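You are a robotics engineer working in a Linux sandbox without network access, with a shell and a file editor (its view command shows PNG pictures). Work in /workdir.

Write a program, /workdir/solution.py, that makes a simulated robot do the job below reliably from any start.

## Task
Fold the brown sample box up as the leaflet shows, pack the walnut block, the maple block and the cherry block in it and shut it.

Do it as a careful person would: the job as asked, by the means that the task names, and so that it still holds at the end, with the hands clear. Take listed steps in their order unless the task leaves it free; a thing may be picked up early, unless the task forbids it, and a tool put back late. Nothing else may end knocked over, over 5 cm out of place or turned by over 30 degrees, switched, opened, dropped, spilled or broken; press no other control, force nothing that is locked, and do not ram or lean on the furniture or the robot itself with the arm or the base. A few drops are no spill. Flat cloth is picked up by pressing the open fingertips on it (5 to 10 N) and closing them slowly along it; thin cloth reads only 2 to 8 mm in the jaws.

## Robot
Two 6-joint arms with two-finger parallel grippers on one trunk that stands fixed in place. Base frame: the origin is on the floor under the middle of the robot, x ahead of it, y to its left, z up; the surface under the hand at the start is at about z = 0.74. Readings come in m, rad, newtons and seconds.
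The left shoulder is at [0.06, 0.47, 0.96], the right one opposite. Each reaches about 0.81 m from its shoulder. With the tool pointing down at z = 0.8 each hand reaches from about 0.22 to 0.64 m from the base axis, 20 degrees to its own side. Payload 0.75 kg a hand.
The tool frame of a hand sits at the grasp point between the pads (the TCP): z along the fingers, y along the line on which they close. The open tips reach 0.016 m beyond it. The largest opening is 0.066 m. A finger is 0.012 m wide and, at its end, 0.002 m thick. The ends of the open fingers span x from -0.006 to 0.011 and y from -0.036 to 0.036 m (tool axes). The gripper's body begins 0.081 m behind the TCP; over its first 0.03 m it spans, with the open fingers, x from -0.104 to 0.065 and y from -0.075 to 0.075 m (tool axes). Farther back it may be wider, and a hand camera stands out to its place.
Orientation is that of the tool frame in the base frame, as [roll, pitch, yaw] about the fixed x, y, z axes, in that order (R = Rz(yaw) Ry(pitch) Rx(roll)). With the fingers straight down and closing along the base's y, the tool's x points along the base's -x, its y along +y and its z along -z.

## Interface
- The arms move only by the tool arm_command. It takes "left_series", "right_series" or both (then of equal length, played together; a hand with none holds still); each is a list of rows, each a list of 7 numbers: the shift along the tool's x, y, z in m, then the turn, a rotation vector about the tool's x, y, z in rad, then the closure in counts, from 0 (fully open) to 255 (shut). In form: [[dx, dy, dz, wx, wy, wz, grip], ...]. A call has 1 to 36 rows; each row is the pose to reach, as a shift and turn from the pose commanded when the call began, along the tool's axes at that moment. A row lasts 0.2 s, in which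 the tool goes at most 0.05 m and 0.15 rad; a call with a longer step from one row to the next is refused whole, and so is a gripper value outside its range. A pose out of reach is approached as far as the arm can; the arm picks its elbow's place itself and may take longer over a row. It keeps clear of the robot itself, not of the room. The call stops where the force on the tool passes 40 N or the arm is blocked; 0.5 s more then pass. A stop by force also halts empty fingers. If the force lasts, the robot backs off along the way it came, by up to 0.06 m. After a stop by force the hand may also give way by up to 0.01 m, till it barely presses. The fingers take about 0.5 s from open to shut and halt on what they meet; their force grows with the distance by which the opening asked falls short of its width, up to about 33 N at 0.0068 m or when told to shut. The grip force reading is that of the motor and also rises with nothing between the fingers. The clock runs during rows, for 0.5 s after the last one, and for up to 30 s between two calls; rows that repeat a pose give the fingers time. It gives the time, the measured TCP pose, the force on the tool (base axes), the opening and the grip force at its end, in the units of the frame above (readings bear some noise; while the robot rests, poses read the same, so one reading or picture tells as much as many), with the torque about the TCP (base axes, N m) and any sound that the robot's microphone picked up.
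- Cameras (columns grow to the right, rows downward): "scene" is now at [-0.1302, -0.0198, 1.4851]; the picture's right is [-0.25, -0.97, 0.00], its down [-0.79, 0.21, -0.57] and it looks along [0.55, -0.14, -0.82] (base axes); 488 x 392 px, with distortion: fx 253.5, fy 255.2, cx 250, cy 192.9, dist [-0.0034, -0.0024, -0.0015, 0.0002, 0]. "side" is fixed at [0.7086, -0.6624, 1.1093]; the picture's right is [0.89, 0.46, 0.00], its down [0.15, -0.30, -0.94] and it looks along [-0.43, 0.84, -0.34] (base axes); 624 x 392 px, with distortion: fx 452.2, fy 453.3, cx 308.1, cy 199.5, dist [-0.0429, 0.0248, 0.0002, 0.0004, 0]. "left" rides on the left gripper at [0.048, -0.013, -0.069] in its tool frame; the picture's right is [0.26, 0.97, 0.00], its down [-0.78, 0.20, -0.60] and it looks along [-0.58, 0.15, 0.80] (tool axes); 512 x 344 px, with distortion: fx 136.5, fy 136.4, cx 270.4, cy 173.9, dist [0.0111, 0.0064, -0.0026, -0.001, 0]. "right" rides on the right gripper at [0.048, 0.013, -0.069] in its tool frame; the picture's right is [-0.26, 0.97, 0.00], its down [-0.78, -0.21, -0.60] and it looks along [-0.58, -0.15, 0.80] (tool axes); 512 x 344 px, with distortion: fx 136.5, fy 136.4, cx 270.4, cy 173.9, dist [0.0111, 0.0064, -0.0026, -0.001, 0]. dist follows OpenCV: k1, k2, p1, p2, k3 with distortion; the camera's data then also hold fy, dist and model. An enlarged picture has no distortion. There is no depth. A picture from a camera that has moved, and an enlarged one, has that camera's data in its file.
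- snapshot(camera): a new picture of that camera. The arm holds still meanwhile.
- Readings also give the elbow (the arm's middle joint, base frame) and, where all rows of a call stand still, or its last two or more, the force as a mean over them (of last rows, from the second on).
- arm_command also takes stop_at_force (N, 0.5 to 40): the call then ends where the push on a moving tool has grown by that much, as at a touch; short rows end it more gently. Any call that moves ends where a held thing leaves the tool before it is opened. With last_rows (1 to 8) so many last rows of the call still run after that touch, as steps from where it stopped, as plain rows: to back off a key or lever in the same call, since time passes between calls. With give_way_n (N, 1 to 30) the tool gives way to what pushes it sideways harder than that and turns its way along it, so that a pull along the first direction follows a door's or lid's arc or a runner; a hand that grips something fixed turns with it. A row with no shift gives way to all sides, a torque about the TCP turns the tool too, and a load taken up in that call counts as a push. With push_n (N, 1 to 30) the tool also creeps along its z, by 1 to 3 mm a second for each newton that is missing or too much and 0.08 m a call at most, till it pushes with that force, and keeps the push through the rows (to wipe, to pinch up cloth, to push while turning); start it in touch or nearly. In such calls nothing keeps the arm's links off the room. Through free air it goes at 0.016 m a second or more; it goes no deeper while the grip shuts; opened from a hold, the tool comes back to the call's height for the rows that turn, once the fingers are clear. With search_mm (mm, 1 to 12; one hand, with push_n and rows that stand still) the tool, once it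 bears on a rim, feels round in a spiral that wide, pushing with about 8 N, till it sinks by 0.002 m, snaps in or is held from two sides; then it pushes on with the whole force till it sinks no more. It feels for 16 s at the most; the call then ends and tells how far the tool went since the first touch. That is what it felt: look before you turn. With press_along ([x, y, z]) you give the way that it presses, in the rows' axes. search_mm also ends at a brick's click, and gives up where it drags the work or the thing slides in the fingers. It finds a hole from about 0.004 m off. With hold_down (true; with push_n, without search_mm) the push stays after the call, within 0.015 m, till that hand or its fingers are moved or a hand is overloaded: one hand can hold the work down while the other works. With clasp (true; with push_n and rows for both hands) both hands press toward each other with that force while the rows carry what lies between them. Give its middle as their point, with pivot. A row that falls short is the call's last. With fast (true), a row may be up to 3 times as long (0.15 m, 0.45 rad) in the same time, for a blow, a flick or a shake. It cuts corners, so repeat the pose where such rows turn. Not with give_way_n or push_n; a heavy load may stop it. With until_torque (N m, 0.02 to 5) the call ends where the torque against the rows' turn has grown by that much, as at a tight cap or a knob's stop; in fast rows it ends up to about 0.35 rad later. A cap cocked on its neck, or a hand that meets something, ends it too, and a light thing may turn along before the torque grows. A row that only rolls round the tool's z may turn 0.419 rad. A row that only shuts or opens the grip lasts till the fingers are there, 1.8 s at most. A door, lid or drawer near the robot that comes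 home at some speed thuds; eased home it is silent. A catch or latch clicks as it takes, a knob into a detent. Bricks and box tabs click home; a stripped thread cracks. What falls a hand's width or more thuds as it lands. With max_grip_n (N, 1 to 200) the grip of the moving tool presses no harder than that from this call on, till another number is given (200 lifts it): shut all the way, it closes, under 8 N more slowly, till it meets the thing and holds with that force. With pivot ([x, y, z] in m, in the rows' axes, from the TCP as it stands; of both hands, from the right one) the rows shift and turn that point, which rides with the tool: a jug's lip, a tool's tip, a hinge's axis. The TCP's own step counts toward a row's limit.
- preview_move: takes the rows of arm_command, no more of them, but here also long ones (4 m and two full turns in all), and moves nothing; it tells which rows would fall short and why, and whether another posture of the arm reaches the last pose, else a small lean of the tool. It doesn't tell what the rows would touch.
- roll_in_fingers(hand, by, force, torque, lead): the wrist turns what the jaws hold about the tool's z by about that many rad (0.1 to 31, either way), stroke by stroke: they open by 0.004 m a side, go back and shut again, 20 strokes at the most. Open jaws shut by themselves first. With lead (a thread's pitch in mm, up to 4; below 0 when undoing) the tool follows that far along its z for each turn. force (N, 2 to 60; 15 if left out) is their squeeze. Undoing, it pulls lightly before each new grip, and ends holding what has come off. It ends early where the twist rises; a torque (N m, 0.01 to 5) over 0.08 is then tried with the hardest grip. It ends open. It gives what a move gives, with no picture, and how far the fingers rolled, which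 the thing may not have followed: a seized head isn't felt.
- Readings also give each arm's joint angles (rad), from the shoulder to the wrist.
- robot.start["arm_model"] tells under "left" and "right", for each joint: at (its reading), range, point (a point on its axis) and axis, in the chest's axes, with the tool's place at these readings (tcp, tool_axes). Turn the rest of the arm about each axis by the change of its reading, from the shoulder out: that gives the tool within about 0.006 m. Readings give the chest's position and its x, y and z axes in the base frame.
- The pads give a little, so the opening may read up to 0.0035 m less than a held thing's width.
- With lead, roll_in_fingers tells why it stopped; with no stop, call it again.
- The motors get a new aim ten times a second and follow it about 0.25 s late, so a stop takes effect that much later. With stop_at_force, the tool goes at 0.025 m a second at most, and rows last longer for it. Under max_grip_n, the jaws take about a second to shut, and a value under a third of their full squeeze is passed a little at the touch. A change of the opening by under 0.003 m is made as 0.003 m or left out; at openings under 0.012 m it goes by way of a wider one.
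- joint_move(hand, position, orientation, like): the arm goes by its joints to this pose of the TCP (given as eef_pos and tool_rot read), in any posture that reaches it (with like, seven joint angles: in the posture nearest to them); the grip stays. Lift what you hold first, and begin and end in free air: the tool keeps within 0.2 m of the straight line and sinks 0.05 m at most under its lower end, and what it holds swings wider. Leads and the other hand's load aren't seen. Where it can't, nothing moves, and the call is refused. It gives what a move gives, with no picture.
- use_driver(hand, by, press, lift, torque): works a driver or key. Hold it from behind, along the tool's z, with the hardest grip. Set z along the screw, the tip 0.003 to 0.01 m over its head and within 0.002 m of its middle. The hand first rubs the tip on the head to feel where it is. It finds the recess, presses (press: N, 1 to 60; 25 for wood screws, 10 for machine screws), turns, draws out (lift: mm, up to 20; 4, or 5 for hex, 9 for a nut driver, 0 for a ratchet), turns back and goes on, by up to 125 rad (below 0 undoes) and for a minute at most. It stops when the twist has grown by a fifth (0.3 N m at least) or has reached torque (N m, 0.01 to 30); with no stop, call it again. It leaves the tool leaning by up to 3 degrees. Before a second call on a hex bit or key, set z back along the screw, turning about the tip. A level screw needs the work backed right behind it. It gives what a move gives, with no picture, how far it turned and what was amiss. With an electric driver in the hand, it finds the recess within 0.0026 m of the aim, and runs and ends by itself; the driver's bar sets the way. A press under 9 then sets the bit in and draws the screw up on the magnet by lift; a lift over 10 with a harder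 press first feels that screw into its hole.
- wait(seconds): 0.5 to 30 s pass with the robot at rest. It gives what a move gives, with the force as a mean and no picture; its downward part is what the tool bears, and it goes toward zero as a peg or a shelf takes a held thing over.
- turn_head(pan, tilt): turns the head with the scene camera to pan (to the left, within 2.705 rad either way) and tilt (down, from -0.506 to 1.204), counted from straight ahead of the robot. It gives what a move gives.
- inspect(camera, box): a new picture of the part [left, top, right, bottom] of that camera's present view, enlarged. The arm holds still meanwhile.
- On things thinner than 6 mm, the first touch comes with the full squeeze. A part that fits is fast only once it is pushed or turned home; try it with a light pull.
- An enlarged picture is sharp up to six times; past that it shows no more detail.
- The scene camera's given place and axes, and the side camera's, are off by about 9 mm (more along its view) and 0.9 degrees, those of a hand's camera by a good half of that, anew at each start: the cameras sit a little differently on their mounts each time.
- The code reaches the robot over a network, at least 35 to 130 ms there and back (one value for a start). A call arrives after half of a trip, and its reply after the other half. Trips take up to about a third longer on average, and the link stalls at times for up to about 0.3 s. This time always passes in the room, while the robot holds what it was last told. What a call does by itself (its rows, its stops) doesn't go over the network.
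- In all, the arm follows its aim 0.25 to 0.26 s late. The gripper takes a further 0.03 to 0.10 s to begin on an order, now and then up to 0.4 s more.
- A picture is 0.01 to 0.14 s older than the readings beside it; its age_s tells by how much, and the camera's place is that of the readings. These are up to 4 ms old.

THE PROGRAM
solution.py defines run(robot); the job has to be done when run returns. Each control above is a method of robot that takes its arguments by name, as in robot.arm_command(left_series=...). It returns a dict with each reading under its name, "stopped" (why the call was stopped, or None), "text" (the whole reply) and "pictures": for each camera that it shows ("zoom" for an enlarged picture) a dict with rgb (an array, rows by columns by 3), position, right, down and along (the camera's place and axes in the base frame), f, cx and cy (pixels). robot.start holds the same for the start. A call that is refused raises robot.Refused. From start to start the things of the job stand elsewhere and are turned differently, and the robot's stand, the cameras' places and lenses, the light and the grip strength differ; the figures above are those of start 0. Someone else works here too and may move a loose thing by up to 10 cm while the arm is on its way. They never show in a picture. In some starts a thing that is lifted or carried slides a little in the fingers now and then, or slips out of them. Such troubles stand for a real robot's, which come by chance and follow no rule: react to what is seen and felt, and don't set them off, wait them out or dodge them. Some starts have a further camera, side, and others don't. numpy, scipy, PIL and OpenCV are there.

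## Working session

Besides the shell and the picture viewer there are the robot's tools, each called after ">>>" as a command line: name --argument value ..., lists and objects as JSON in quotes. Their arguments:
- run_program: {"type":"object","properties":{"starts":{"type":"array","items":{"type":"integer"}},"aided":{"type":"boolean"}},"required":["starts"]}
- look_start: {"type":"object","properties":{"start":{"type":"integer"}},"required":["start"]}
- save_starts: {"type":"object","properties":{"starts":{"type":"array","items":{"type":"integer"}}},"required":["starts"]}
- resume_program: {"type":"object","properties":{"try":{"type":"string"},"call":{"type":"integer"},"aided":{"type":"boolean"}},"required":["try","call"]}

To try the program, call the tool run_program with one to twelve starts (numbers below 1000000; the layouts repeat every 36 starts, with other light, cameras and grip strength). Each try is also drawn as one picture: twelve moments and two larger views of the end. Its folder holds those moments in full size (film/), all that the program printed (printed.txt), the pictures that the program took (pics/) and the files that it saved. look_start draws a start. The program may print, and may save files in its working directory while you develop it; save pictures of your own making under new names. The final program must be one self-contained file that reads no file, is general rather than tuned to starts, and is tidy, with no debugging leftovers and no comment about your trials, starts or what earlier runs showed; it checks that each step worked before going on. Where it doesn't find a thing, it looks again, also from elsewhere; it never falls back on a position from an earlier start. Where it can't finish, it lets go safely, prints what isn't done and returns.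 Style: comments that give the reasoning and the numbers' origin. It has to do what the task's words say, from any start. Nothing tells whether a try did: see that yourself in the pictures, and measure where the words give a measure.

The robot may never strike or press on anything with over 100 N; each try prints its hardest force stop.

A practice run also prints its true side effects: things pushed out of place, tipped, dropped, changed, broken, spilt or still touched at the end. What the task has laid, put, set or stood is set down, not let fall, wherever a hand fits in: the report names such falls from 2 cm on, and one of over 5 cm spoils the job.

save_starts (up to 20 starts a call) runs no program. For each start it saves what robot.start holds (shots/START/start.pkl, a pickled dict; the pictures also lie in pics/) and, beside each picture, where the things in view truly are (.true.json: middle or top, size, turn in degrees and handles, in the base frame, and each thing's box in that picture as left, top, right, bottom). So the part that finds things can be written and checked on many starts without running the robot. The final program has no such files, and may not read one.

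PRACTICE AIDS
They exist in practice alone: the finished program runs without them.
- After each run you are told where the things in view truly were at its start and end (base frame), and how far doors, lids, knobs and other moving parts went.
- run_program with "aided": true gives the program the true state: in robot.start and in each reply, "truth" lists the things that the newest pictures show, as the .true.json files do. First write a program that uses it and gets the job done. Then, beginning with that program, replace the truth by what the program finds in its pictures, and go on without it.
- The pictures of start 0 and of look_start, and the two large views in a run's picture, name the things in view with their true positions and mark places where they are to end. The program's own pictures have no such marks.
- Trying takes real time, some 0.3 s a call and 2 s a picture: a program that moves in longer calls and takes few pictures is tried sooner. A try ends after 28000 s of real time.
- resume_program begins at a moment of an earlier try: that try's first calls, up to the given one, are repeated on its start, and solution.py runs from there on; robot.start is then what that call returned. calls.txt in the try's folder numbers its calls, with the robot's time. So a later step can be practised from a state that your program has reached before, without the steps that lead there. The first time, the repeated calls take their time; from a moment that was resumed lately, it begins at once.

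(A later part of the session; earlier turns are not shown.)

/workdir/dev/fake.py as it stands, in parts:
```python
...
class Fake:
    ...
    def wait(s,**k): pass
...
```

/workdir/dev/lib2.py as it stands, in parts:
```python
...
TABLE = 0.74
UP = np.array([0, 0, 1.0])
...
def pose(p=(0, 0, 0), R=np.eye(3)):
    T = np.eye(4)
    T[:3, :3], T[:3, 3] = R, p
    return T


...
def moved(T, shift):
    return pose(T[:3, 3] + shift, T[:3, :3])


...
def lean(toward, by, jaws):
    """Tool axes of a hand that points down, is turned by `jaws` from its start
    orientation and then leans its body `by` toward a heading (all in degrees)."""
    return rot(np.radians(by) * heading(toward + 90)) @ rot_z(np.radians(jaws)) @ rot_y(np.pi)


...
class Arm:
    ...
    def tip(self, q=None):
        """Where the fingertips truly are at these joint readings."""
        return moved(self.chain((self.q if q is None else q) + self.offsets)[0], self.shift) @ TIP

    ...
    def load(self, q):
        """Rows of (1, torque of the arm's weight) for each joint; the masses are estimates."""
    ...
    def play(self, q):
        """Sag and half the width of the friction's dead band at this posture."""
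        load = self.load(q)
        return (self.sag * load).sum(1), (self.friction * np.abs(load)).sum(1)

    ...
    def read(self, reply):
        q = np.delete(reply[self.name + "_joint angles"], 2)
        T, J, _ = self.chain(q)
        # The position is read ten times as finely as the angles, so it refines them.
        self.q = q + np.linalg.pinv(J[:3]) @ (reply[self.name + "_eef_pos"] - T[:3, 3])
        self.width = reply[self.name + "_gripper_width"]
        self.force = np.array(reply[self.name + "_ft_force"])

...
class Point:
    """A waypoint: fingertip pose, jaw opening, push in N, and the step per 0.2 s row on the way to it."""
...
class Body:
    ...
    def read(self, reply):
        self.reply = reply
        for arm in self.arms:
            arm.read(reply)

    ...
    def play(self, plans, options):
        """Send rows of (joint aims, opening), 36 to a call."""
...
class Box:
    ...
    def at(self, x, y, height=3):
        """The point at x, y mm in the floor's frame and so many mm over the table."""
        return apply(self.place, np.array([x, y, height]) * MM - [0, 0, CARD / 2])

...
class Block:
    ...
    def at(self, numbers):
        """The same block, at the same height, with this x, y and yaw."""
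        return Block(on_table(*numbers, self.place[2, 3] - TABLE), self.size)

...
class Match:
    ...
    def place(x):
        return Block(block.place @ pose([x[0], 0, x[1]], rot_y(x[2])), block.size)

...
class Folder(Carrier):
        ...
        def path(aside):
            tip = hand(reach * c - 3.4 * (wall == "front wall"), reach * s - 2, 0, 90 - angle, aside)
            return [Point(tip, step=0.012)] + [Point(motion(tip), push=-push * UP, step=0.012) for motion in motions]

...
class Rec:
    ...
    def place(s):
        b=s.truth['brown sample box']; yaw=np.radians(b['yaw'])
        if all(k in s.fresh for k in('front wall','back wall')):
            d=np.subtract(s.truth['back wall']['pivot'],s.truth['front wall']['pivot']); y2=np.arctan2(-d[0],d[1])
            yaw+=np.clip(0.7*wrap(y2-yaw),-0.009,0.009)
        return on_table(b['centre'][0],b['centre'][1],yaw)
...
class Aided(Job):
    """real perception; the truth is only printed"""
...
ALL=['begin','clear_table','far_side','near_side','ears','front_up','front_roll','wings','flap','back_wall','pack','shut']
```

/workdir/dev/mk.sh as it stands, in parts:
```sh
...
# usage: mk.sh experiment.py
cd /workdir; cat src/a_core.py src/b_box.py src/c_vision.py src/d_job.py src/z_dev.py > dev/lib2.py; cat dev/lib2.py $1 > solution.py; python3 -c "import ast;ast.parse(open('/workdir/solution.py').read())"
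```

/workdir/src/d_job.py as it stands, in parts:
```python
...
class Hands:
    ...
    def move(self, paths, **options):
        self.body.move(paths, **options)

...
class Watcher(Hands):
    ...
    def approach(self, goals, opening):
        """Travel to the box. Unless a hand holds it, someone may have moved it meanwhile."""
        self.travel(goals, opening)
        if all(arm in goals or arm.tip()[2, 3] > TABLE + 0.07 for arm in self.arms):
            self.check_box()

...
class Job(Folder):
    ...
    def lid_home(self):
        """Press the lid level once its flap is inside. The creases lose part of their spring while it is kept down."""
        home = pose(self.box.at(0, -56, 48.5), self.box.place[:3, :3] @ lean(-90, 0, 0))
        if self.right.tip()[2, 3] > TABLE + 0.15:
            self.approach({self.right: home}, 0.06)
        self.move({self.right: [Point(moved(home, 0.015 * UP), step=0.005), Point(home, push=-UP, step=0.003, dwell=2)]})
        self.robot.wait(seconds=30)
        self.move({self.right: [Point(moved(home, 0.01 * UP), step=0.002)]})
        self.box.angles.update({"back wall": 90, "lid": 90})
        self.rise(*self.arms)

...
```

```bash
cd /workdir && cat src/c_vision.py
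```

```text
# ---------------------------------------------------------------- pictures

OUTLINE = [(0, -176.1), (27.5, -176.1), (29.5, -179), (60.5, -179), (62.5, -176.1), (76, -176.1), (78.6, -127.1),
           (82.5, -127.1), None,
           (84.2, -127.1), (84.2, -136.7), (114.8, -136.7), (124.7, -116.9), (124.7, -78.6), (126.6, -78.6),
           (126.6, 78.6), (124.7, 78.6), (124.7, 110.3), (114.8, 130.6), (84.2, 130.6), None,
           (77.8, 133.3), (84.2, 134.4), (92.3, 139.8), (102.2, 151.5), (114.4, 172.4), (114.4, 258.4),
           (77.8, 272.4), (77.8, 279.6), (72.7, 280), (61.2, 316), (0, 316), None,
           (26.9, -77), (26.9, -72.4), (63.3, -72.4), (63.3, -77), (26.9, -77)]


def outline_samples():
    points, normals = [], []
    for a, b in zip(OUTLINE[:-1], OUTLINE[1:]):
        if a is None or b is None or np.hypot(*np.subtract(b, a)) < 6:
            continue
        length, t = np.hypot(*np.subtract(b, a)), unit(np.subtract(b, a))
        count = max(1, int((length - 3) / 4))
        for s, side in itertools.product((np.arange(count) + 0.5) / count, (1, -1)):
            p = a + t * (1.5 + s * (length - 3))
            points.append([side * p[0] * MM, p[1] * MM, CARD / 2])
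            normals.append([side * t[1], -t[0], 0])
    return np.array(points), np.array(normals)


RIM, RIM_OUT = outline_samples()


def sample(image, uv):
    grid = np.asarray(uv, np.float32).reshape(len(uv), -1, 2)
    values = cv2.remap(image, grid[..., 0], grid[..., 1], cv2.INTER_LINEAR, borderMode=cv2.BORDER_REPLICATE)
    return values.reshape(uv.shape[:-1] + image.shape[2:])


class View:
    """A picture and the camera that took it."""

    def __init__(self, picture, card=None):
        self.rgb, self.card = picture["rgb"].astype(np.float32), card
        self.height, self.width = self.rgb.shape[:2]
        self.f = np.array([picture["f"], picture.get("fy", picture["f"])])
        self.centre = np.array([picture["cx"], picture["cy"]])
        self.dist = picture.get("dist")
        u, _, v = np.linalg.svd(np.column_stack([picture["right"], picture["down"], picture["along"]]))
        self.told = self.pose = pose(picture["position"], u @ v)
        self.free = np.ones(self.rgb.shape[:2], np.float32)
        self.warm = cv2.GaussianBlur(self.rgb[..., 0] - self.rgb[..., 2], (0, 0), 0.7)

    def lens(self, points):
        """Pixels of points given in the camera's frame."""
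        xy = points[..., :2] / np.maximum(points[..., 2:], 1e-3)
        if self.dist is not None:
            k1, k2, p1, p2, k3 = self.dist
            x, y = np.moveaxis(np.clip(xy, -4, 4), -1, 0)
            r2 = x * x + y * y
            k = 1 + r2 * (k1 + r2 * (k2 + r2 * k3))
            xy = np.stack([x * k + 2 * p1 * x * y + p2 * (r2 + 2 * x * x), y * k + p1 * (r2 + 2 * y * y) + 2 * p2 * x * y], -1)
        return self.centre + self.f * xy

    def pixels(self, points):
        return self.lens(apply(inverse(self.pose), points))

    def meet(self, uv, plane):
        """Where the rays through these pixels meet a frame's xy plane, leaving out the lens's slight distortion."""
        eye = inverse(plane) @ self.pose
        rays = np.insert((uv - self.centre) / self.f, 2, 1, -1) @ eye[:3, :3].T
        return apply(plane, eye[:3, 3] - rays * eye[2, 3] / rays[..., 2:])

    def inside(self, uv, margin=3):
        return ((uv > margin) & (uv < [self.width - 1 - margin, self.height - 1 - margin])).all(-1)

    def hide(self, corners, margin):
        """Mark the pixels behind a convex thing as of no use."""
        local = apply(inverse(self.pose), corners)
        i, j = np.triu_indices(len(local), 1)
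        dense = np.concatenate([local[i] + s * (local[j] - local[i]) for s in np.linspace(0, 1, 7)])
        dense = dense[dense[:, 2] > 0.004]
        if len(dense) > 2:
            hull = cv2.convexHull(np.clip(self.lens(dense), -3000, 3000).astype(np.int32))
            cv2.fillConvexPoly(self.free, hull, 0)
            cv2.polylines(self.free, [hull], True, 0, 2 * margin + 1)


def fit_blank(view, X, reaches=(16, 10, 6, 4, 3, 2, 2)):
    """Refine the flat blank's pose X in a camera's frame from the steps from card to table.
    Returns the pose, its information matrix, and the number and share of the rim's points that fit."""
    along = np.cross(RIM_OUT, [0, 0, 1.0])
    for reach in reaches:
        uv = view.lens(apply(X, RIM))
        t = unit(view.lens(apply(X, RIM + 1e-4 * along)) - uv)
        n = np.column_stack([t[:, 1], -t[:, 0]])
        n *= np.sign(((view.lens(apply(X, RIM + 1e-4 * RIM_OUT)) - uv) * n).sum(1))[:, None]
        steps = np.arange(-reach - 1, reach + 1.01, 0.5)
        line = uv[:, None] + n[:, None] * steps[:, None]
        warm = sample(view.warm, line)
        drop = (warm[:, :-2] - warm[:, 2:]) * (sample(view.free, line)[:, 1:-1] > 0.99)
        i, k = np.arange(len(uv)), np.clip(drop.argmax(1), 1, drop.shape[1] - 2)
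        a, b, c = drop[i, k - 1], drop[i, k], drop[i, k + 1]
        edge = uv + n * (steps[k + 1] + 0.25 * np.clip((a - c) / np.minimum(a - 2 * b + c, -1e-6), -2, 2))[:, None]
        seen = (apply(X, RIM)[:, 2] > 0.02) & view.inside(uv) & (sample(view.free, uv[:, None])[:, 0] > 0.99)
        used = seen & (b > 3)
        if used.sum() < 20:
            return X, np.zeros((6, 6)), 0, 0
        for _ in range(4):
            local = apply(X, RIM)
            miss = ((edge - view.lens(local)) * n).sum(1)
            slope = np.column_stack([((view.lens(local + d) - view.lens(local)) * n).sum(1) / 1e-5 for d in 1e-5 * np.eye(3)])
            J = np.hstack([slope, np.cross(local, slope)])
            weight = used / (1 + (miss / max(0.4, reach / 4)) ** 2)
            information = J.T @ (J * weight[:, None])
            damping = np.diag([1e4] * 3 + [1e2] * 3) * (reach / 4) ** 2 * (10 if reach > 5 else 1)
            X = twist(np.linalg.solve(information + damping, J.T @ (weight * miss))) @ X
    good = (used & (np.abs(miss) < 1)).sum()
    return X, information, good, good / seen.sum()


def search_blank(view, X):
    """As fit_blank, from a guess that may be some degrees off: first try turns of the camera."""
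    best = []
    for a, b in itertools.product(np.radians(np.arange(-10, 10.1, 1.25)), repeat=2):
        Y = pose(R=rot([a, b, 0])) @ X
        local = apply(Y, RIM)
        uv = view.lens(local)
        n = unit(view.lens(apply(Y, RIM + 1e-4 * RIM_OUT)) - uv)
        pair = np.stack([uv - 4 * n, uv + 4 * n], 1)
        seen = (local[:, 2] > 0.02) & view.inside(uv) & (sample(view.free, pair).min(1) > 0.99)
        best.append((np.clip(-np.diff(sample(view.warm, pair))[:, 0], -20, 20) @ seen, a, b))
    fits = [fit_blank(view, pose(R=rot([a, b, 0])) @ X) for _, a, b in sorted(best)[-3:] + [(0, 0, 0)]]
    return max(fits, key=lambda fit: fit[2] * fit[3])


def table_map(view, xs, ys):
    """The picture redrawn on the table's plane: colours and points, with x down the rows."""
    x, y = np.meshgrid(xs, ys, indexing="ij")
    points = np.stack([x, y, np.full_like(x, TABLE)], -1)
    return sample(view.rgb, view.pixels(points)), points


def overhead(view, middle, half, step):
    """What a camera in the same place would see if it looked straight down: on the table, a pixel is `step` wide everywhere."""
    xs, ys = (m + np.arange(-h, h, step) for m, h in zip(middle, half))
    rgb, points = table_map(view, xs, ys)
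    eye, uv = view.pose[:3, 3], view.pixels(points)
    top = View({"rgb": rgb, "f": (eye[2] - TABLE) / step, "cx": (eye[1] - ys[0]) / step, "cy": (eye[0] - xs[0]) / step,
                "position": eye, "right": [0, 1, 0], "down": [1, 0, 0], "along": [0, 0, -1]}, view.card)
    top.free, top.step = np.float32(view.inside(uv) & (sample(view.free, uv) > 0.99)), step
    return top


def find_table_edge(view):
    """The y at which the table ends on the right: the first step in colour that runs all along x."""
    ys = np.arange(-0.28, -0.55, -0.005)
    colours = np.log(table_map(view, np.arange(0.28, 0.56, 0.005), ys)[0] + 5)
    # The bare top's grain makes steps of up to 0.06, its edge one of over 0.25.
    steps = np.median(np.abs(colours[:, 3:] - colours[:, :-3]).max(-1), 0)
    return ys[np.argmax(np.r_[steps > 0.12, True]) + 2]


def find_leaflet(view):
    """Points round the leaflet, the largest white thing. It faces the robot and leans back by 30 degrees."""
    colours, points = table_map(view, np.arange(0.5, 0.8, 0.003), np.arange(-0.6, 0.7, 0.003))
    white = colours.min(-1)
    _, labels, stats, _ = cv2.connectedComponentsWithStats(np.uint8(white > 0.72 * np.percentile(white, 95)))
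    sheet = points[labels == 1 + stats[1:, cv2.CC_STAT_AREA].argmax()]
    foot = pose([sheet[:, 0].min(), 0, TABLE], rot_y(np.radians(-60)))
    # Only its lowest third has the table behind it, and not the pale wall.
    low = view.meet(view.pixels(sheet[ConvexHull(sheet[:, :2]).vertices]), foot)
    return np.vstack([low, low + 0.21 * foot[:3, 0]])


def whitener(information, turn):
    """The matrix that scales a pose's error to unit spread. No pose is trusted to under 0.4 mm and this turn."""
    floor = np.diag([0.0004 ** 2] * 3 + [turn ** 2] * 3)
    return np.linalg.cholesky(np.linalg.inv(0.4 * np.linalg.inv(information + np.eye(6)) + floor)).T


def calibrate(arms, shots, blank):
    """Fit joint offsets, base shift and camera mount of both arms, and the blank's place,
    to shots of (arm, joints, camera in the tip frame as told, blank in the camera, information)."""
    spread = np.r_[np.tile(np.r_[[0.012, 0.012, 0.015, 0.04, 0.04, 0.04], [0.006] * 3, [0.005] * 3, [0.008] * 3], 2), 0.03, 0.03, 0.1]
    roots = [whitener(shot[4], 0.0015) for shot in shots]

    def take(x):
        x = x * spread
        for arm, part in zip(arms, (x[:15], x[15:30])):
            arm.offsets, arm.shift, arm.mount = part[:6], part[6:9], twist(part[9:])
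        return on_table(*(blank + x[30:]))

    def misses(x):
        B = take(x)
        return np.concatenate([x] + [root @ untwist(X @ inverse(B) @ arm.tip(q) @ camera @ arm.mount)
                                     for root, (arm, q, camera, X, _) in zip(roots, shots)])

    fit = least_squares(misses, np.zeros(33), method="lm")
    return take(fit.x), np.sqrt((fit.fun[33:].reshape(-1, 6) ** 2).mean(1))


def head_error(view, blank):
    """The motion that takes the head's camera from its given place to where it sees the blank as the hands do."""
    X, information, count, _ = search_blank(view, inverse(view.told) @ blank)
    root = whitener(information, 0.0004)
    spread = np.array([0.007, 0.007, 0.012, 0.012, 0.012, 0.012])
    fit = least_squares(lambda x: np.r_[x, root @ untwist(X @ inverse(blank) @ view.told @ twist(x * spread))], np.zeros(6), method="lm")
    return view.told @ twist(fit.x * spread) @ inverse(view.told) if count > 40 else None


# Hand poses that look at the blank from many postures: x, y, z, lean's heading, lean, jaws' turn.
CALIBRATION = [(0.32, 0.22, 0.88, 90, 10, 60), (0.38, 0.10, 0.85, 170, 30, 0), (0.36, 0.0, 0.85, 115, 30, 30),
               (0.33, 0.10, 0.86, 120, 15, -40), (0.30, 0.18, 0.86, -30, 15, -70), (0.40, 0.12, 0.85, 60, 30, -70),
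               (0.34, 0.02, 0.84, 120, 25, -130), (0.33, 0.16, 0.86, 70, 45, -90)]


def blur(image, sigma):
    return cv2.GaussianBlur(image, (0, 0), sigma)


def ramp(image, low, high):
    return np.clip((image - low) / (high - low), 0, 1).astype(np.float32)


def paint(view, shapes):
    """Paint convex shapes, given as (corners, channel values), over each other. Drawn twice as fine, for soft edges."""
    image = np.zeros((2 * view.height, 2 * view.width, 2), np.uint8)
    uv = np.int32(np.round(32 * view.pixels(np.vstack([corners for corners, _ in shapes])) + 8))
    for part, (_, values) in zip(np.split(uv, np.cumsum([len(corners) for corners, _ in shapes])), shapes):
        cv2.fillConvexPoly(image, cv2.convexHull(part), values, shift=4)
    return cv2.resize(image, (view.width, view.height), interpolation=cv2.INTER_AREA).astype(np.float32) / 255


class Match:
    """Fits a model to a picture. `shapes(x)` paints it; `seen` and `weight` have the painting's two channels."""

    def __init__(self, view, shapes, seen, weight):
        self.view, self.shapes, self.seen, self.weight = view, shapes, blur(seen, 1.2), weight

    def miss(self, x):
        return (self.weight * (blur(paint(self.view, self.shapes(x)), 1.2) - self.seen)).ravel()

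    def cost(self, x):
        miss = self.miss(x)
        return miss @ miss

    def shows(self, x, share):
        """Whether a fifth of the model is in view, and this share of that looks as it should."""
        painted = paint(self.view, self.shapes(x))[..., 0]
        visible = painted * self.weight[..., 0]
        return visible.sum() > 0.2 * painted.sum() and (visible * self.seen[..., 0]).sum() > share * visible.sum()

    def scan(self, x, k, values):
        """Try these values for one of the parameters."""
        return min((np.r_[x[:k], value, x[k + 1:]] for value in np.r_[x[k], values]), key=self.cost)

    def refine(self, start, steps, spreads):
        """Gauss-Newton with slopes by differences; the spreads hold back what the picture does not show."""
        free = spreads > 0
        moves, hold, x = np.diag(steps)[free], 10 * (steps[free] / spreads[free]) ** 2, np.zeros(free.sum())
        for _ in range(4):
            J = np.array([self.miss(start + x @ moves + d / 2) - self.miss(start + x @ moves - d / 2) for d in moves])
            rows, first = np.flatnonzero(np.abs(J).max(0) > 0.01), x
            J = J[:, rows]
            for _ in range(4):
                x = x - np.linalg.solve(J @ J.T + np.diag(hold + 0.3), J @ self.miss(start + x @ moves)[rows] + hold * x)
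            if np.abs(x - first).max() < 0.7:
                break
        return start + x @ moves

    def search(self, x, turns, reach):
        """Try all places within reach, at these turns; x begins with the model's x, y and yaw."""
        small, best = functools.partial(cv2.resize, dsize=None, fx=1 / 3, fy=1 / 3, interpolation=cv2.INTER_AREA), []
        step = 3 * self.view.step
        border = int(reach / step)
        gain = np.pad(small((self.weight ** 2 * (2 * self.seen - 1))[..., 0]), border)
        for yaw in x[2] + turns:
            y = np.r_[x[:2], yaw, x[3:]]
            gains = cv2.matchTemplate(gain, small(paint(self.view, self.shapes(y))[..., 0]), cv2.TM_CCORR)
            y[:2] += step * (np.array(np.unravel_index(gains.argmax(), gains.shape)) - border)
            best.append((gains.max(), len(best), y))
        return max(best)[2]


def warmth(view):
    """Log of red over blue, less that of the table. Card has 0.5, white 0.12."""
    rgb = blur(view.rgb, 0.6) + 2
    ratio = np.log(rgb[..., 0] / rgb[..., 2])
    # Till the card's tone is known the hands are aside, and the table fills most of the picture.
    return ratio - (np.percentile(ratio[view.free > 0], 25) if view.card is None else view.card[:2].sum() - 0.5)


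def match_box(view, edges=True):
    """The box shows by its outline against the table and, card on card, by the dashes of its corrugated edges."""
    warm, bright = warmth(view), np.log(view.rgb.mean(-1) + 2)
    dashes = ramp(blur(np.abs(bright - blur(bright, 1.5)), 1.0), 0.03, 0.09)
    inner = cv2.erode(np.float32(blur(warm, 2) > 0.3), np.ones((5, 5))) * edges
    eye = view.pose[:3, 3]

    def shapes(x):
        frames, result = Box.of(x).frames(), []
        # Seen from above, the higher panels cover the lower ones.
        for name in sorted(PANELS, key=lambda name: frames[name][2] @ MIDDLE[name]):
            slab = apply(frames[name], SLABS[name])
            result.append((slab.reshape(-1, 3), (255, 0)))
            toward = (eye - frames[name][:3, 3]) @ frames[name][:3, :2]
            result += [(slab[:, [k - 1, k]].reshape(-1, 3), (255, 255)) for k, out in CUT_EDGES[name] if out @ toward > 0]
        return result

    return Match(view, shapes, np.dstack([ramp(warm, 0.1, 0.42), dashes]), np.dstack([view.free, view.free * inner]))


def fit_folds(match, x, loose):
    """Refine the box's numbers. The loose panels may stand at any angle, others hardly move, and those never bent lie flat."""
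    steps = np.r_[0.002, 0.002, 0.012, [1.0 if name in ("back wall", "lid") else 4.0 for name in CREASES]]
    spreads = np.r_[0.02, 0.02, 0.1, [30.0 if name in loose else 1.5 * (angle != 0) for name, angle in zip(CREASES, x[3:])]]
    for name in loose[:0:-1] + loose:
        x = match.scan(x, 3 + CREASES.index(name), np.arange(-70 if name.endswith(" ear") else 0, 125, 5.0))
    return match.refine(x, steps, spreads)


def fit_box(match, box, loose=(), turns=np.arange(-36, 37, 3), reach=0.12):
    """The box within `reach` and these turns (degrees) of where it was, or None if it is not there."""
    # Panels that hang on each other are hard to find one by one, so they are also tried all folded and all sprung back.
    bent = loose[:1] + tuple(name for name in loose if not name.endswith(" ear"))
    starts = [box] + [Box(box.place, {**box.angles, **dict.fromkeys(bent, angle)}) for angle in (90, set_after(90))[:len(loose)]]
    elsewhere = [Box.of(match.search(start.numbers(), np.radians(turns), reach)) for start in starts]
    starts += [start for start in elsewhere if start.away_from(box) > 0.01]
    x = min((fit_folds(match, start.numbers(), loose) for start in starts), key=match.cost)
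    return Box.of(x) if match.shows(x, 0.85) else None


# Mean tones in the head's and the hands' pictures, less those of the card, and the spread of the first.
TONES = {"walnut": (0.1, -0.06, -0.7, 0.04), "maple": (-0.055, -0.065, 0.25, 0.035), "cherry": (0.48, -0.075, -0.4, 0.09),
         "label": (-0.13, -0.21, 0.35, 0.035), "table": (-0.2, -0.32, -0.12, 0.035), "card": (0, 0, -0.1, 0.035),
         "shade": (0.01, -0.01, -0.75, 0.035)}


def tones(view):
    """Logs of red over green, of green over blue, and of the brightness."""
    logs = np.log(blur(view.rgb, 0.8) + 3)
    return np.dstack([-np.diff(logs), logs.mean(-1)])


def card_tone(view, blank):
    points = view.pixels(apply(blank, RIM - 0.01 * RIM_OUT))[:, None]
    return np.median(sample(tones(view), points)[view.inside(points) & (sample(view.free, points) > 0.99)], 0)


def wood(view, name):
    """How likely each pixel is to show this block."""
    tone = tones(view) - view.card
    odds = np.dstack([np.exp(-0.5 * (((tone - mean) / (spread, 0.04, 0.3)) ** 2).sum(-1)) for *mean, spread in TONES.values()])
    odds = np.float32(odds / (odds.sum(-1, keepdims=True) + 1e-3)) * view.free[..., None]
    # Where two colours meet, they mix into thin lines of a third. A label belongs to the wood around it.
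    disc, k = cv2.getStructuringElement(cv2.MORPH_ELLIPSE, (7, 7)), BLOCKS.index(name)
    near = blur(cv2.morphologyEx(odds[..., :3], cv2.MORPH_OPEN, disc), 12)
    likely = odds[..., k] + odds[..., 3] * near[..., k] / (near.sum(-1) + 0.005)
    return cv2.morphologyEx(cv2.morphologyEx(likely, cv2.MORPH_CLOSE, disc), cv2.MORPH_OPEN, disc)


def match_block(view, likely, place, sides):
    """`place(x)` gives the block for the parameters x; `sides` is the chance that no neighbour hides its sides."""
    def shapes(x):
        corners = place(x).corners()
        return [(corners, (255 * sides, 0)), (corners[1::2], (255, 0))]

    return Match(view, shapes, np.dstack([likely, 0 * likely]), np.dstack([view.free, 0 * likely]))


def spot_block(view, name):
    """A first guess from a view of the whole table: the x and y that show most of the block's colour."""
    likely = blur(wood(view, name), 0.02 / view.step)
    row, column = np.unravel_index(likely.argmax(), likely.shape)
    return view.meet(np.array([column, row]), pose([0, 0, TABLE + LYING[2]]))[:2]


def fit_block(view, name, guesses):
    """A block within 6 cm of the guesses, which differ in the face it lies on; None if there is none."""
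    middle = view.meet(view.pixels(guesses[0].place[:3, 3]), pose([0, 0, TABLE]))
    view = overhead(view, middle, (0.12, 0.12), 0.001)
    likely, fits = wood(view, name), []
    for guess in guesses:
        match = match_block(view, likely, guess.at, 0.55)
        x = match.search(np.r_[guess.place[:2, 3], 0], np.radians(np.arange(-90, 90, 7.5)), 0.06)
        x = match.refine(x, np.array([0.002, 0.002, 0.04]), np.array([0.05, 0.05, 1]))
        if match.shows(x, 0.6):
            # The first guess is by far the likeliest.
            fits.append((match.cost(x) * (1 if guess is guesses[0] else 1.3), len(fits), guess.at(x)))
    return min(fits)[2] if fits else None


def fit_held(view, name, block):
    """A block in the fingers, which may have slid and tilted between them, or None if it does not show."""
    def place(x):
        return Block(block.place @ pose([x[0], 0, x[1]], rot_y(x[2])), block.size)

    match = match_block(view, wood(view, name), place, 1)
    slid = match.scan(np.zeros(3), 0, np.arange(-0.045, 0.046, 0.003))
    starts = [slid, match.scan(slid, 2, np.arange(-0.6, 0.61, 0.06))]
    x = min((match.refine(x, np.array([0.002, 0.002, 0.04]), np.array([0.02, 0.005, 0.1])) for x in starts), key=match.cost)
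    return place(x) if match.shows(x, 0.6) else None
```

```bash
cd /workdir && for d in runs/046_start*; do echo "## $d"; grep -n -E "setback|NOT FOUND|Traceback|Trouble|stopped|held thing|out of reach|thud" $d/out.txt | cut -c1-200 | head -14; tail -5 $d/out.txt | cut -c1-220; done
```

```text
## runs/046_start10
10:setback: the walnut block is not in the fingers
MARK pack 552 t 1145
== shut
    look 570 shut  moved 4 err -0.3 0.6 -0.4 bw=88/87 lid=90/93 cpu 2.8
MARK shut 570 t 1226
MARK end 570 t 1226
## runs/046_start2
8:setback: the walnut block is not in the fingers
MARK pack 561 t 1154
== shut
    look 579 shut  moved 5 err 0.3 1.3 0.1 bw=88/87 lid=105/93 cpu 2.3
MARK shut 579 t 1235
MARK end 579 t 1235
## runs/046_start3
26:setback: the box is no longer where it was
70:setback: the maple block is not in the fingers
MARK pack 524 t 1080
== shut
    look 542 shut  moved 3 err -0.3 0.1 -0.2 bw=87/87 lid=91/92 cpu 2.9
MARK shut 542 t 1161
MARK end 542 t 1161
## runs/046_start5
28:setback: the box is no longer where it was
MARK pack 576 t 1234
== shut
    look 594 shut  moved 3 err 0.2 1.4 0.0 bw=89/87 lid=105/91 cpu 2.9
MARK shut 594 t 1317
MARK end 594 t 1317
## runs/046_start6
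MARK pack 507 t 1085
== shut
    look 525 shut  moved 4 err 0.4 1.3 -0.2 bw=88/87 lid=90/92 cpu 2.8
MARK shut 525 t 1167
MARK end 525 t 1167
## runs/046_start7
24:setback: the box is no longer where it was
44:  ! 325 front_roll ['stopped in row 12 (right hand): the held thing left the tool; the commanded pose is now the measured one']
MARK pack 554 t 1159
== shut
    look 572 shut  moved 5 err 0.6 0.7 -0.1 bw=88/87 lid=91/93 cpu 2.6
MARK shut 572 t 1241
MARK end 572 t 1241
## runs/046_start8
MARK pack 550 t 1114
== shut
    look 568 shut  moved 3 err 0.5 0.3 -0.4 bw=89/87 lid=106/93 cpu 2.3
MARK shut 568 t 1195
MARK end 568 t 1195
## runs/046_start9
MARK pack 534 t 1109
== shut
    look 552 shut  moved 5 err 0.0 2.5 0.1 bw=89/87 lid=89/92 cpu 2.6
MARK shut 552 t 1189
MARK end 552 t 1189
```

```bash
cd /workdir && ls runs/046_start5 runs/046_start5/film; cat runs/046_start5/printed.txt | tail; ls runs | tail -20
```

```text
runs/046_start5:
calls.txt
film
film.png
log.pkl
marks.pkl
out.txt
pics
printed.txt
solution.py

runs/046_start5/film:
00_0s.png
01_40s.png
02_81s.png
03_138s.png
04_200s.png
05_280s.png
06_420s.png
07_619s.png
08_809s.png
09_1001s.png
10_1172s.png
11_1318s.png
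real s 1350 calls 594
044_start3
044_start6
044_start7
044_start8
045_start0
045_start1
045_start2
045_start4
045_start5
045_start7
045_start9
046_start10
046_start2
046_start3
046_start5
046_start6
046_start7
046_start8
046_start9
047_start1
```

```bash
cd /workdir && cp -r src /tmp/src_046 && python3 - <<'E'
p='src/d_job.py'; s=open(p).read()
old=s[s.index("        home = pose(self.box.at(0, -56, 48.5)"):s.index("        self.robot.wait(seconds=30)\n        self.move({self.right: [Point(moved(home, 0.01 * UP)")]
new='''        # The hand leans so that the inner fingertip is at the shut lid's 48 mm while the outer one still clears the front wall.
        home = pose(self.box.at(0, -56, 50.5), self.box.place[:3, :3] @ lean(90, 6, 0))
        if self.right.tip()[2, 3] > TABLE + 0.15:
            self.approach({self.right: home}, 0.06)
        self.move({self.right: [Point(moved(home, 0.015 * UP), step=0.005), Point(home, push=-3 * UP, step=0.003, dwell=2)]})
'''
s=s.replace(old,new); open(p,'w').write(s)
E
cat dev/x2.py; cat dev/mk.sh; grep -n "MARK pack" runs/046_start*/out.txt; which pyflakes flake8 pylint; python3 -c "import pyflakes" 
```

```text
def refind(job):
    job.box.angles.update({'back wall':90,'lid':90,'flap':67,'front wall':90,'far wing':101}); job.look('back wall','lid')
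def run(robot):
    if robot.start['time']>1: play(robot,[refind,'shut'],('045_start1','end'))
    else: play(robot,ALL,quiet=True)
#!/bin/bash
# usage: mk.sh experiment.py
cd /workdir; cat src/a_core.py src/b_box.py src/c_vision.py src/d_job.py src/z_dev.py > dev/lib2.py; cat dev/lib2.py $1 > solution.py; python3 -c "import ast;ast.parse(open('/workdir/solution.py').read())"
runs/046_start10/out.txt:76:MARK pack 552 t 1145
runs/046_start2/out.txt:75:MARK pack 561 t 1154
runs/046_start3/out.txt:76:MARK pack 524 t 1080
runs/046_start5/out.txt:78:MARK pack 576 t 1234
runs/046_start6/out.txt:70:MARK pack 507 t 1085
runs/046_start7/out.txt:75:MARK pack 554 t 1159
runs/046_start8/out.txt:73:MARK pack 550 t 1114
runs/046_start9/out.txt:70:MARK pack 534 t 1109which: no pyflakes in (/usr/local/sbin:/usr/local/bin:/usr/sbin:/usr/bin:/sbin:/bin)
which: no flake8 in (/usr/local/sbin:/usr/local/bin:/usr/sbin:/usr/bin:/sbin:/bin)
which: no pylint in (/usr/local/sbin:/usr/local/bin:/usr/sbin:/usr/bin:/sbin:/bin)
Traceback (most recent call last):
  File "<string>", line 1, in <module>
    import pyflakes
ModuleNotFoundError: No module named 'pyflakes'
```

```bash
cd /workdir && cat > dev/x2.py <<'E'
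def run(robot):
    Aided.traced=('lid_home',)
    if robot.start['time']>1: play(robot,['shut'],('046_start*','pack'))
    else: play(robot,ALL,quiet=True)
E
dev/mk.sh dev/x2.py; sed -n 574,580p runs/046_start5/calls.txt | cut -c1-150
```

```text
574 1235.1 s inspect
575 1235.4 s inspect
576 1235.8 s inspect
577 1238.5 s arm_command
578 1238.6 s inspect
579 1240.6 s arm_command
580 1240.7 s inspect
```

>>> resume_program --try "046_start5" --call 576 --aided true

```text
start 5: the program ran to its end; ended at 1319 s after 20 calls; force stops 0; side effects: none; picture: runs/048_start5/film.png
truly, at the start (base frame, m): brown sample box middle [0.329, 0.026, 0.741], turned 23.0 degrees; walnut block middle [0.564, 0.159, 0.749], turned -75.0 degrees; brown sample box inside top [0.328, 0.028, 0.743], turned 23.0 degrees; maple block middle [0.552, 0.032, 0.749], turned -17.0 degrees; cherry block middle [0.608, -0.079, 0.749], turned -91.0 degrees; brown sample box left front ear middle [0.276, -0.113, 0.741], turned to -0.0 degrees (shut 90.0, open 0.0); brown sample box inner wall middle [0.391, -0.117, 0.741], turned to 0.0 degrees (shut 90.0, open 0.0); brown sample box wall top middle [0.381, -0.093, 0.741], turned to -0.0 degrees (shut 90.0, open 0.0); brown sample box front wall middle [0.371, -0.069, 0.741], turned to -0.0 degrees (shut 90.0, open 0.0); brown sample box left side middle [0.234, -0.015, 0.741], turned to 0.0 degrees (shut 90.0, open 0.0); brown sample box right front ear middle [0.467, -0.03, 0.741], turned to -0.0 degrees (shut 90.0, open 0.0); brown sample box back wall middle [0.288, 0.122, 0.741], turned to -0.0 degrees (shut 90.0, open 0.0); brown sample box left back ear middle [0.193, 0.08, 0.741], turned to 0.0 degrees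 (shut 90.0, open 0.0); brown sample box lid middle [0.248, 0.213, 0.741], turned to -0.0 degrees (shut 90.0, open 0.0); brown sample box left lid wing middle [0.161, 0.178, 0.741], turned to 0.0 degrees (shut 90.0, open 0.0); brown sample box right side middle [0.425, 0.068, 0.741], turned to 0.0 degrees (shut 90.0, open 0.0)
truly, at the end (base frame, m): brown sample box middle [0.39, -0.04, 0.741], turned 0.0 degrees; walnut block middle [0.391, 0.015, 0.752], turned -1.0 degrees; brown sample box inside top [0.39, -0.038, 0.743], turned 0.0 degrees; maple block middle [0.391, -0.028, 0.752], turned 0.0 degrees; cherry block middle [0.39, -0.074, 0.752], turned 180.0 degrees; brown sample box wall top middle [0.39, -0.118, 0.787], turned to 87.4 degrees (shut 90.0, open 0.0); brown sample box left front ear middle [0.337, -0.118, 0.763], turned to 89.6 degrees (shut 90.0, open 0.0); brown sample box front wall middle [0.39, -0.122, 0.764], turned to 89.4 degrees (shut 90.0, open 0.0); brown sample box inner wall middle [0.39, -0.115, 0.765], turned to 91.7 degrees (shut 90.0, open 0.0); brown sample box lid flap middle [0.39, -0.11, 0.766], turned to 86.2 degrees (shut 90.0, open 0.0); brown sample box right front ear middle [0.442, -0.118, 0.763], turned to 89.6 degrees (shut 90.0, open 0.0); brown sample box lid middle [0.39, -0.033, 0.785], turned to 93.5 degrees (shut 90.0, open 0.0); brown sample box left side middle [0.309, -0.04, 0.764], turned to 91.7 degrees (shut 90.0, open 0.0); brown sample box left lid wing middle [0.317, -0.035, 0.768], turned to 102.9 degrees (shut 90.0, open 0.0); brown sample box left back ear middle [0.335, 0.038, 0.763], turned to 92.2 degrees (shut 90.0, open 0.0); brown sample box back wall middle [0.39, 0.043, 0.764], turned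 to 87.5 degrees (shut 90.0, open 0.0)
truly, parts that move: brown sample box left front ear turns from 90 (shut) to 0 (open) degrees: -0 at the start, -45 to 162.1 on the way, 89.6 at the end; brown sample box inner wall turns from 90 (shut) to 0 (open) degrees: 0 at the start, 0 to 109.6 on the way, 91.7 at the end; brown sample box wall top turns from 90 (shut) to 0 (open) degrees: -0 at the start, -0 to 98 on the way, 87.4 at the end; brown sample box front wall turns from 90 (shut) to 0 (open) degrees: -0 at the start, -0 to 90.7 on the way, 89.4 at the end; brown sample box left side turns from 90 (shut) to 0 (open) degrees: 0 at the start, 0 to 150.5 on the way, 91.7 at the end; brown sample box right front ear turns from 90 (shut) to 0 (open) degrees: -0 at the start, -23.8 to 162.3 on the way, 89.6 at the end; brown sample box back wall turns from 90 (shut) to 0 (open) degrees: -0 at the start, -1.6 to 90.6 on the way, 87.5 at the end; brown sample box left back ear turns from 90 (shut) to 0 (open) degrees: 0 at the start, -45 to 162.5 on the way, 92.2 at the end
resumed /workdir/runs/046_start5/marks.pkl pack 0.0105
== shut
   lid_home:6 590 [ -1.1 -55.3  46.3] [-1.1  0.7 -2.7] w58.6 g0.1 [3.8 4.8 5.2] [0.39, -0.04] y0 t0 fw=89 wt=87 iw=92 bw=88 lid=93 flap=87 fs?=92 ns?=92 ffe=90 nfe=90 fbe=92 nbe=92 fW=101 nW?=103
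   lid_home:8 593 [ -0.7 -55.7  58.7] [-0.7  0.3 -0.3] w58.6 g0.0 [ 2.6  0.7 -9.9] [0.39, -0.04] y0 t0 
    look 596 shut  moved 3 err 0.1 1.4 -0.3 bw=90/88 lid=104/94 cpu 2.1
MARK shut 596 t 1319
MARK end 596 t 1319
real s 98 calls 20
```

```bash
cd /workdir && cat dev/tw.py; grep -h -E "look .* until .*[fn]W=" runs/046_start*/out.txt | cut -c1-140 | head -60
```

```text
# per call: tips in the true box frame, box place and panel angle from each reply's truth
import sys
sys.path.insert(0,'/workdir/dev')
from lg import *
run,sel,names=sys.argv[1:4]; log,marks,arms=load(run); T={}; G=None; lo,hi=map(int,sel.split('-'))
for e in log:
    if e['extra'] and e['extra']['G'] is not None: G=e['extra']['G']
    fresh={truth_name(t['name']):t for t in e['r'].get('truth') or []}; T.update(fresh)
    if not lo<=e['n']<=hi or e['call'] not in('arm_command','wait'): continue
    b=T['brown sample box']; B=G@on_table(*b['centre'][:2],np.radians(b['yaw'])); s=''
    for arm in arms:
        k=arm.name+'_series'
        if k in e['args']:
            arm.read(e['r']); s+=' %s%d %s w%.0f F%s'%(arm.name[0],len(e['args'][k]),(apply(inverse(B),arm.tip()[:3,3])*1e3+[0,0,1.5]).round(0),arm.width*1e3,arm.force.round(0))
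    print(e['n'],b['centre'][:2],b['yaw'],'t%g'%b.get('tilt',0),' '.join('%s%s%.0f'%(short(n),'' if n in fresh else '?',T[n]['now']) for n in names.split(',')),s.replace('. ',' ').replace('.]',']'),(e['r']['stopped'] or '')[:40])
    look 374 until  moved 1 err -0.6 0.1 -0.1 nW=12/8 cpu 0.4
    look 386 until  moved 2 err -0.3 -0.1 -0.6 fW=8/8 cpu 0.5
    look 401 until  moved 9 err -0.2 -0.7 -0.7 nW=99/100 cpu 1.3
    look 425 until  moved 8 err -0.6 -0.8 -0.5 fW=104/101 cpu 1.2
    look 377 until  moved 2 err 0.4 1.7 0.2 nW=10/8 cpu 0.5
    look 389 until  moved 3 err 0.8 0.9 0.6 fW=7/8 cpu 0.7
    look 404 until  moved 12 err 1.5 0.6 0.2 nW=42/42 cpu 1.1
    look 428 until  moved 3 err 1.1 1.1 0.5 nW=101/103 cpu 0.6
    look 443 until  moved 9 err 0.8 0.7 0.6 fW=103/101 cpu 1.0
    look 351 until  moved 2 err 0.1 -0.2 -0.2 nW=11/8 cpu 0.5
    look 363 until  moved 1 err 0.2 0.1 -0.2 fW=6/8 cpu 0.5
    look 378 until  moved 11 err -0.2 -0.5 -0.5 nW=100/102 cpu 1.4
    look 393 until  moved 10 err 0.3 -0.1 -0.1 fW=102/101 cpu 1.1
    look 383 until  moved 1 err -0.1 0.1 0.2 nW=12/8 cpu 0.5
    look 395 until  moved 1 err -1.1 -0.4 -0.7 fW=6/8 cpu 0.4
    look 410 until  moved 15 err -1.1 -0.3 -0.0 nW=45/44 cpu 1.3
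    look 434 until  moved 2 err -0.5 -0.3 -0.5 nW=102/103 cpu 0.7
    look 449 until  moved 9 err -0.5 -0.4 -0.3 wt=96/88 fW=104/101 cpu 1.1
    look 347 until  moved 1 err 0.0 0.1 -0.2 nW=9/8 cpu 0.4
    look 359 until  moved 2 err -0.2 0.3 -0.2 fW=7/8 cpu 0.6
    look 374 until  moved 9 err -0.9 0.4 -0.1 nW=99/101 cpu 1.2
    look 389 until  moved 8 err -0.5 -0.4 -0.3 fW=104/101 cpu 1.0
    look 361 until  moved 1 err -0.3 0.1 0.2 nW=12/8 cpu 0.5
    look 373 until  moved 3 err -0.5 0.1 0.2 fW=7/8 cpu 0.7
    look 388 until  moved 16 err 0.1 -0.4 -0.4 nW=44/43 cpu 1.3
    look 412 until  moved 7 err 0.3 -0.6 -0.6 nW=102/103 cpu 0.8
    look 427 until  moved 11 err -0.6 -0.3 -0.0 fW=104/101 cpu 1.1
    look 357 until  moved 1 err -0.4 -0.9 -0.7 nW=11/8 cpu 0.5
    look 369 until  moved 2 err -0.5 -1.1 -0.2 fW=6/8 cpu 0.7
    look 384 until  moved 15 err -0.5 -0.9 -0.5 nW=54/51 cpu 1.2
    look 408 until  moved 3 err -0.3 -1.0 -0.3 nW=101/103 cpu 0.6
    look 423 until  moved 9 err -0.1 -0.8 -0.4 fW=104/101 cpu 1.1
    look 341 until  moved 2 err 0.1 1.5 0.1 nW=11/8 cpu 0.6
    look 353 until  moved 1 err 0.7 1.7 0.1 fW=7/8 cpu 0.7
    look 368 until  moved 17 err 0.3 1.3 0.0 nW=42/42 cpu 1.5
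    look 392 until  moved 3 err 0.3 0.9 0.4 nW=102/103 cpu 0.7
    look 407 until  moved 11 err 0.3 1.0 -0.2 fW=103/101 cpu 1.3
```

```bash
cd /workdir && python3 - <<'E'
import pickle,glob,sys
sys.path.insert(0,'dev')
for d in sorted(glob.glob('runs/046_start*')):
    m=pickle.load(open(d+'/marks.pkl','rb'))
    out=[]
    for k in ('wings','flap','back_wall','pack','shut'):
        t=m[k]['truth']; out.append('%s n%.0f f%.0f'%(k,t['near wing']['now'],t['far wing']['now']))
    t=m['shut']['truth']
    print(d[-7:],' | '.join(out), {k:t[k]['now'] for k in ('near side','far side','flap','near back ear','far back ear')})
print(m['shut']['truth']['near wing'])
print(m['shut']['truth']['brown sample box'])
print([k for k in m['shut']['truth']])
E
```

```text
start10 wings n100 f101 | flap n100 f101 | back_wall n100 f101 | pack n100 f101 | shut n100 f101 {'near side': 91.7, 'far side': 91.6, 'flap': 86.5, 'near back ear': 90.3, 'far back ear': 91.3}
_start2 wings n103 f101 | flap n103 f101 | back_wall n103 f101 | pack n103 f101 | shut n103 f101 {'near side': 91.5, 'far side': 90.8, 'flap': 87.0, 'near back ear': 91.0, 'far back ear': 91.0}
_start3 wings n102 f101 | flap n102 f101 | back_wall n102 f101 | pack n102 f101 | shut n102 f101 {'near side': 91.7, 'far side': 91.1, 'flap': 87.6, 'near back ear': 90.5, 'far back ear': 91.8}
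_start5 wings n103 f101 | flap n103 f101 | back_wall n103 f101 | pack n103 f101 | shut n103 f101 {'near side': 91.7, 'far side': 91.6, 'flap': 88.3, 'near back ear': 91.6, 'far back ear': 91.6}
_start6 wings n101 f101 | flap n101 f101 | back_wall n101 f101 | pack n101 f101 | shut n101 f101 {'near side': 91.5, 'far side': 91.4, 'flap': 87.4, 'near back ear': 91.7, 'far back ear': 92.8}
_start7 wings n103 f101 | flap n103 f101 | back_wall n103 f101 | pack n103 f101 | shut n103 f101 {'near side': 91.7, 'far side': 91.6, 'flap': 86.9, 'near back ear': 91.0, 'far back ear': 91.0}
_start8 wings n103 f101 | flap n103 f101 | back_wall n103 f101 | pack n103 f101 | shut n103 f101 {'near side': 91.5, 'far side': 91.5, 'flap': 86.8, 'near back ear': 91.8, 'far back ear': 90.1}
_start9 wings n103 f101 | flap n103 f101 | back_wall n103 f101 | pack n103 f101 | shut n103 f101 {'near side': 91.7, 'far side': 91.6, 'flap': 87.4, 'near back ear': 89.7, 'far back ear': 90.9}
{'name': 'brown sample box left lid wing', 'centre': [0.311, -0.042, 0.771], 'handles': [[0.313, -0.052, 0.759]], 'moves': 'turns', 'axis': [0.0, -1.0, 0.01], 'pivot': [0.307, -0.039, 0.787], 'now': 102.9, 'shut_open': [90.0, 0.0]}
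{'name': 'brown sample box', 'centre': [0.384, -0.046, 0.741], 'size': [0.163, 0.163, 0.003], 'yaw': 0.0, 'tilt': 0, 'foot_top_z': [0.74, 0.743]}
['brown sample box', 'walnut block', 'inside', 'maple block', 'cherry block', 'far back ear', 'far wing', 'back wall', 'inner wall', 'wall top', 'lid', 'far side', 'front wall', 'near front ear', 'far front ear', 'flap', 'near wing', 'near back ear', 'near side', 'box leaflet']
```

```bash
cd /workdir && python3 - <<'E'
import pickle,glob,sys
for d in sorted(glob.glob('runs/0*')):
    try: m=pickle.load(open(d+'/marks.pkl','rb'))
    except Exception as e: continue
    if int(d[5:8])>=46: continue
    out=[]
    for k in m:
        t=m[k].get('truth',{})
        if 'near wing' in t and 'far wing' in t and (t['near wing']['now']>20 or t['far wing']['now']>20) and (k.startswith('wing') or k in('end',)):
            out.append('%s n%.0f f%.0f lid%.0f'%(k,t['near wing']['now'],t['far wing']['now'],t['lid']['now']))
    if out: print(d[5:],' | '.join(out))
E
grep -n "== wings" -A8 runs/046_start6/out.txt | cut -c1-100; python3 dev/tw.py 046_start6 360-392 "near wing,far wing,lid,back wall"
```

```text
037_start5 wings n88 f93 lid0 | end n88 f93 lid0
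038_start5 end n88 f93 lid0
039_start5 end n88 f93 lid-3
040_start5 end n88 f92 lid57
041_start5 end n88 f92 lid57
042_start5 end n88 f93 lid93
043_start0 wings n102 f101 lid0 | end n101 f101 lid92
043_start4 wings n99 f97 lid0 | end n99 f96 lid93
043_start9 wings n103 f101 lid0 | end n103 f101 lid93
044_start10 wings n100 f101 lid0 | end n100 f101 lid94
044_start11 wings n100 f101 lid0 | end n100 f101 lid93
044_start2 wings n103 f101 lid0 | end n138 f101 lid93
044_start3 wings n100 f101 lid0 | end n100 f101 lid93
044_start6 wings n101 f101 lid0 | end n101 f101 lid94
044_start7 wings n103 f101 lid0 | end n103 f101 lid93
044_start8 wings n103 f101 lid0 | end n103 f101 lid93
045_start0 wings n103 f101 lid0 | end n103 f101 lid93
045_start1 wings n103 f101 lid0 | end n103 f101 lid48
045_start4 wings n96 f101 lid0 | end n96 f101 lid93
045_start5 wings n103 f101 lid0 | end n103 f101 lid5
46:== wings
47-    look 335 settle  moved 2 err 0.1 -0.8 -0.1  cpu 0.2
48-    look 347 until  moved 1 err 0.0 0.1 -0.2 nW=9/8 cpu 0.4
49-    look 359 until  moved 2 err -0.2 0.3 -0.2 fW=7/8 cpu 0.6
50-    look 374 until  moved 9 err -0.9 0.4 -0.1 nW=99/101 cpu 1.2
51-    look 389 until  moved 8 err -0.5 -0.4 -0.3 fW=104/101 cpu 1.0
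52-MARK wings 389 t 866
53-== flap
54-    look 401 until  moved 1 err -0.8 0.4 -0.3 flap=6/9 cpu 0.5
360 [0.392, -0.109] 0.0 t0 nW8 fW8 lid0 bw-0  r15 [ 24 165  92] w0 F[-14 -17   2] 
362 [0.393, -0.108] 0.0 t0 nW8 fW8 lid0 bw-0  r9 [ 20 164   4] w0 F[ 7  6 25] 
364 [0.393, -0.108] 0.0 t0 nW8 fW8 lid0 bw-0  l19 [-85 240  92] w66 F[-8 13  2] 
365 [0.393, -0.108] 0.0 t0 nW8 fW8 lid0 bw-0  l10 [-87 244   5] w66 F[ 0 -1 13] 
366 [0.393, -0.108] 0.0 t0 nW8 fW8 lid0 bw-0  l6 [-88 244   4] w57 F[-12   3  16] 
367 [0.394, -0.109] -2.0 t0 nW165 fW8 lid0 bw-0  l21 [-39 240  11] w43 F[-6  7 11] 
368 [0.394, -0.109] -2.0 t0 nW169 fW8 lid0 bw-0  
369 [0.394, -0.109] -2.0 t0 nW101 fW8 lid0 bw-0  l6 [-65 241  29] w43 F[ 10 -14  -5] 
370 [0.394, -0.109] -2.0 t0 nW101 fW8 lid0 bw-0  l2 [-69 240  29] w66 F[ 10 -13  -6] 
371 [0.394, -0.109] -2.0 t0 nW101 fW8 lid0 bw-0  l7 [-70 240  92] w66 F[-3  3 -9] 
372 [0.393, -0.109] -2.0 t0 nW101 fW8 lid0 bw-0  r8 [ 15 165  88] w0 F[-1 -0 -9] 
373 [0.393, -0.109] -2.0 t0 nW101 fW8 lid0 bw?-0  l19 [-85 507 260] w66 F[13 -4  4] r19 [ -62 -291  260] w0 F[13  6  2] 
375 [0.393, -0.109] -2.0 t0 nW101 fW8 lid0 bw-0  r16 [-16 165  90] w0 F[-12 -16   3] 
377 [0.393, -0.109] -2.0 t0 nW101 fW8 lid0 bw-0  r9 [-19 166   4] w0 F[ -9 -12  26] 
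379 [0.393, -0.109] -2.0 t0 nW101 fW8 lid0 bw-0  l15 [ 85 244  93] w66 F[-23  18  -1] 
380 [0.393, -0.109] -2.0 t0 nW101 fW8 lid0 bw-0  l9 [ 83 243   6] w65 F[-9  8 12] 
381 [0.393, -0.108] -2.0 t0 nW101 fW8 lid0 bw-0  l6 [ 84 242   5] w56 F[-6 12 11] 
382 [0.396, -0.106] 0.0 t0 nW101 fW172 lid0 bw-0  l22 [ 35 238  10] w44 F[ 5 -2 17] 
383 [0.396, -0.106] 0.0 t0 nW101 fW172 lid0 bw-0  
384 [0.396, -0.106] 0.0 t0 nW101 fW102 lid0 bw-0  l6 [ 60 237  28] w45 F[-20  15   2] 
385 [0.396, -0.106] 0.0 t0 nW101 fW101 lid0 bw-0  l2 [ 65 237  29] w66 F[-18  14   2] 
386 [0.396, -0.106] 0.0 t0 nW101 fW101 lid0 bw-0  l7 [ 66 238  92] w66 F[-3  2 -9] 
387 [0.396, -0.106] 0.0 t0 nW101 fW101 lid0 bw-0  r8 [-14 162  89] w0 F[-2 -2 -9] 
388 [0.396, -0.106] 0.0 t0 nW101 fW101 lid0 bw?-0  l16 [-72 508 261] w66 F[13 -4  5] r16 [ -75 -292  259] w0 F[13  5  2] 
390 [0.396, -0.106] 0.0 t0 nW101 fW101 lid0 bw-0  l15 [  2 294  91] w0 F[-12   7   4] 
392 [0.396, -0.107] 0.0 t0 nW101 fW101 lid0 bw-0  l9 [ -1 296   5] w0 F[-9 10 26] 
```

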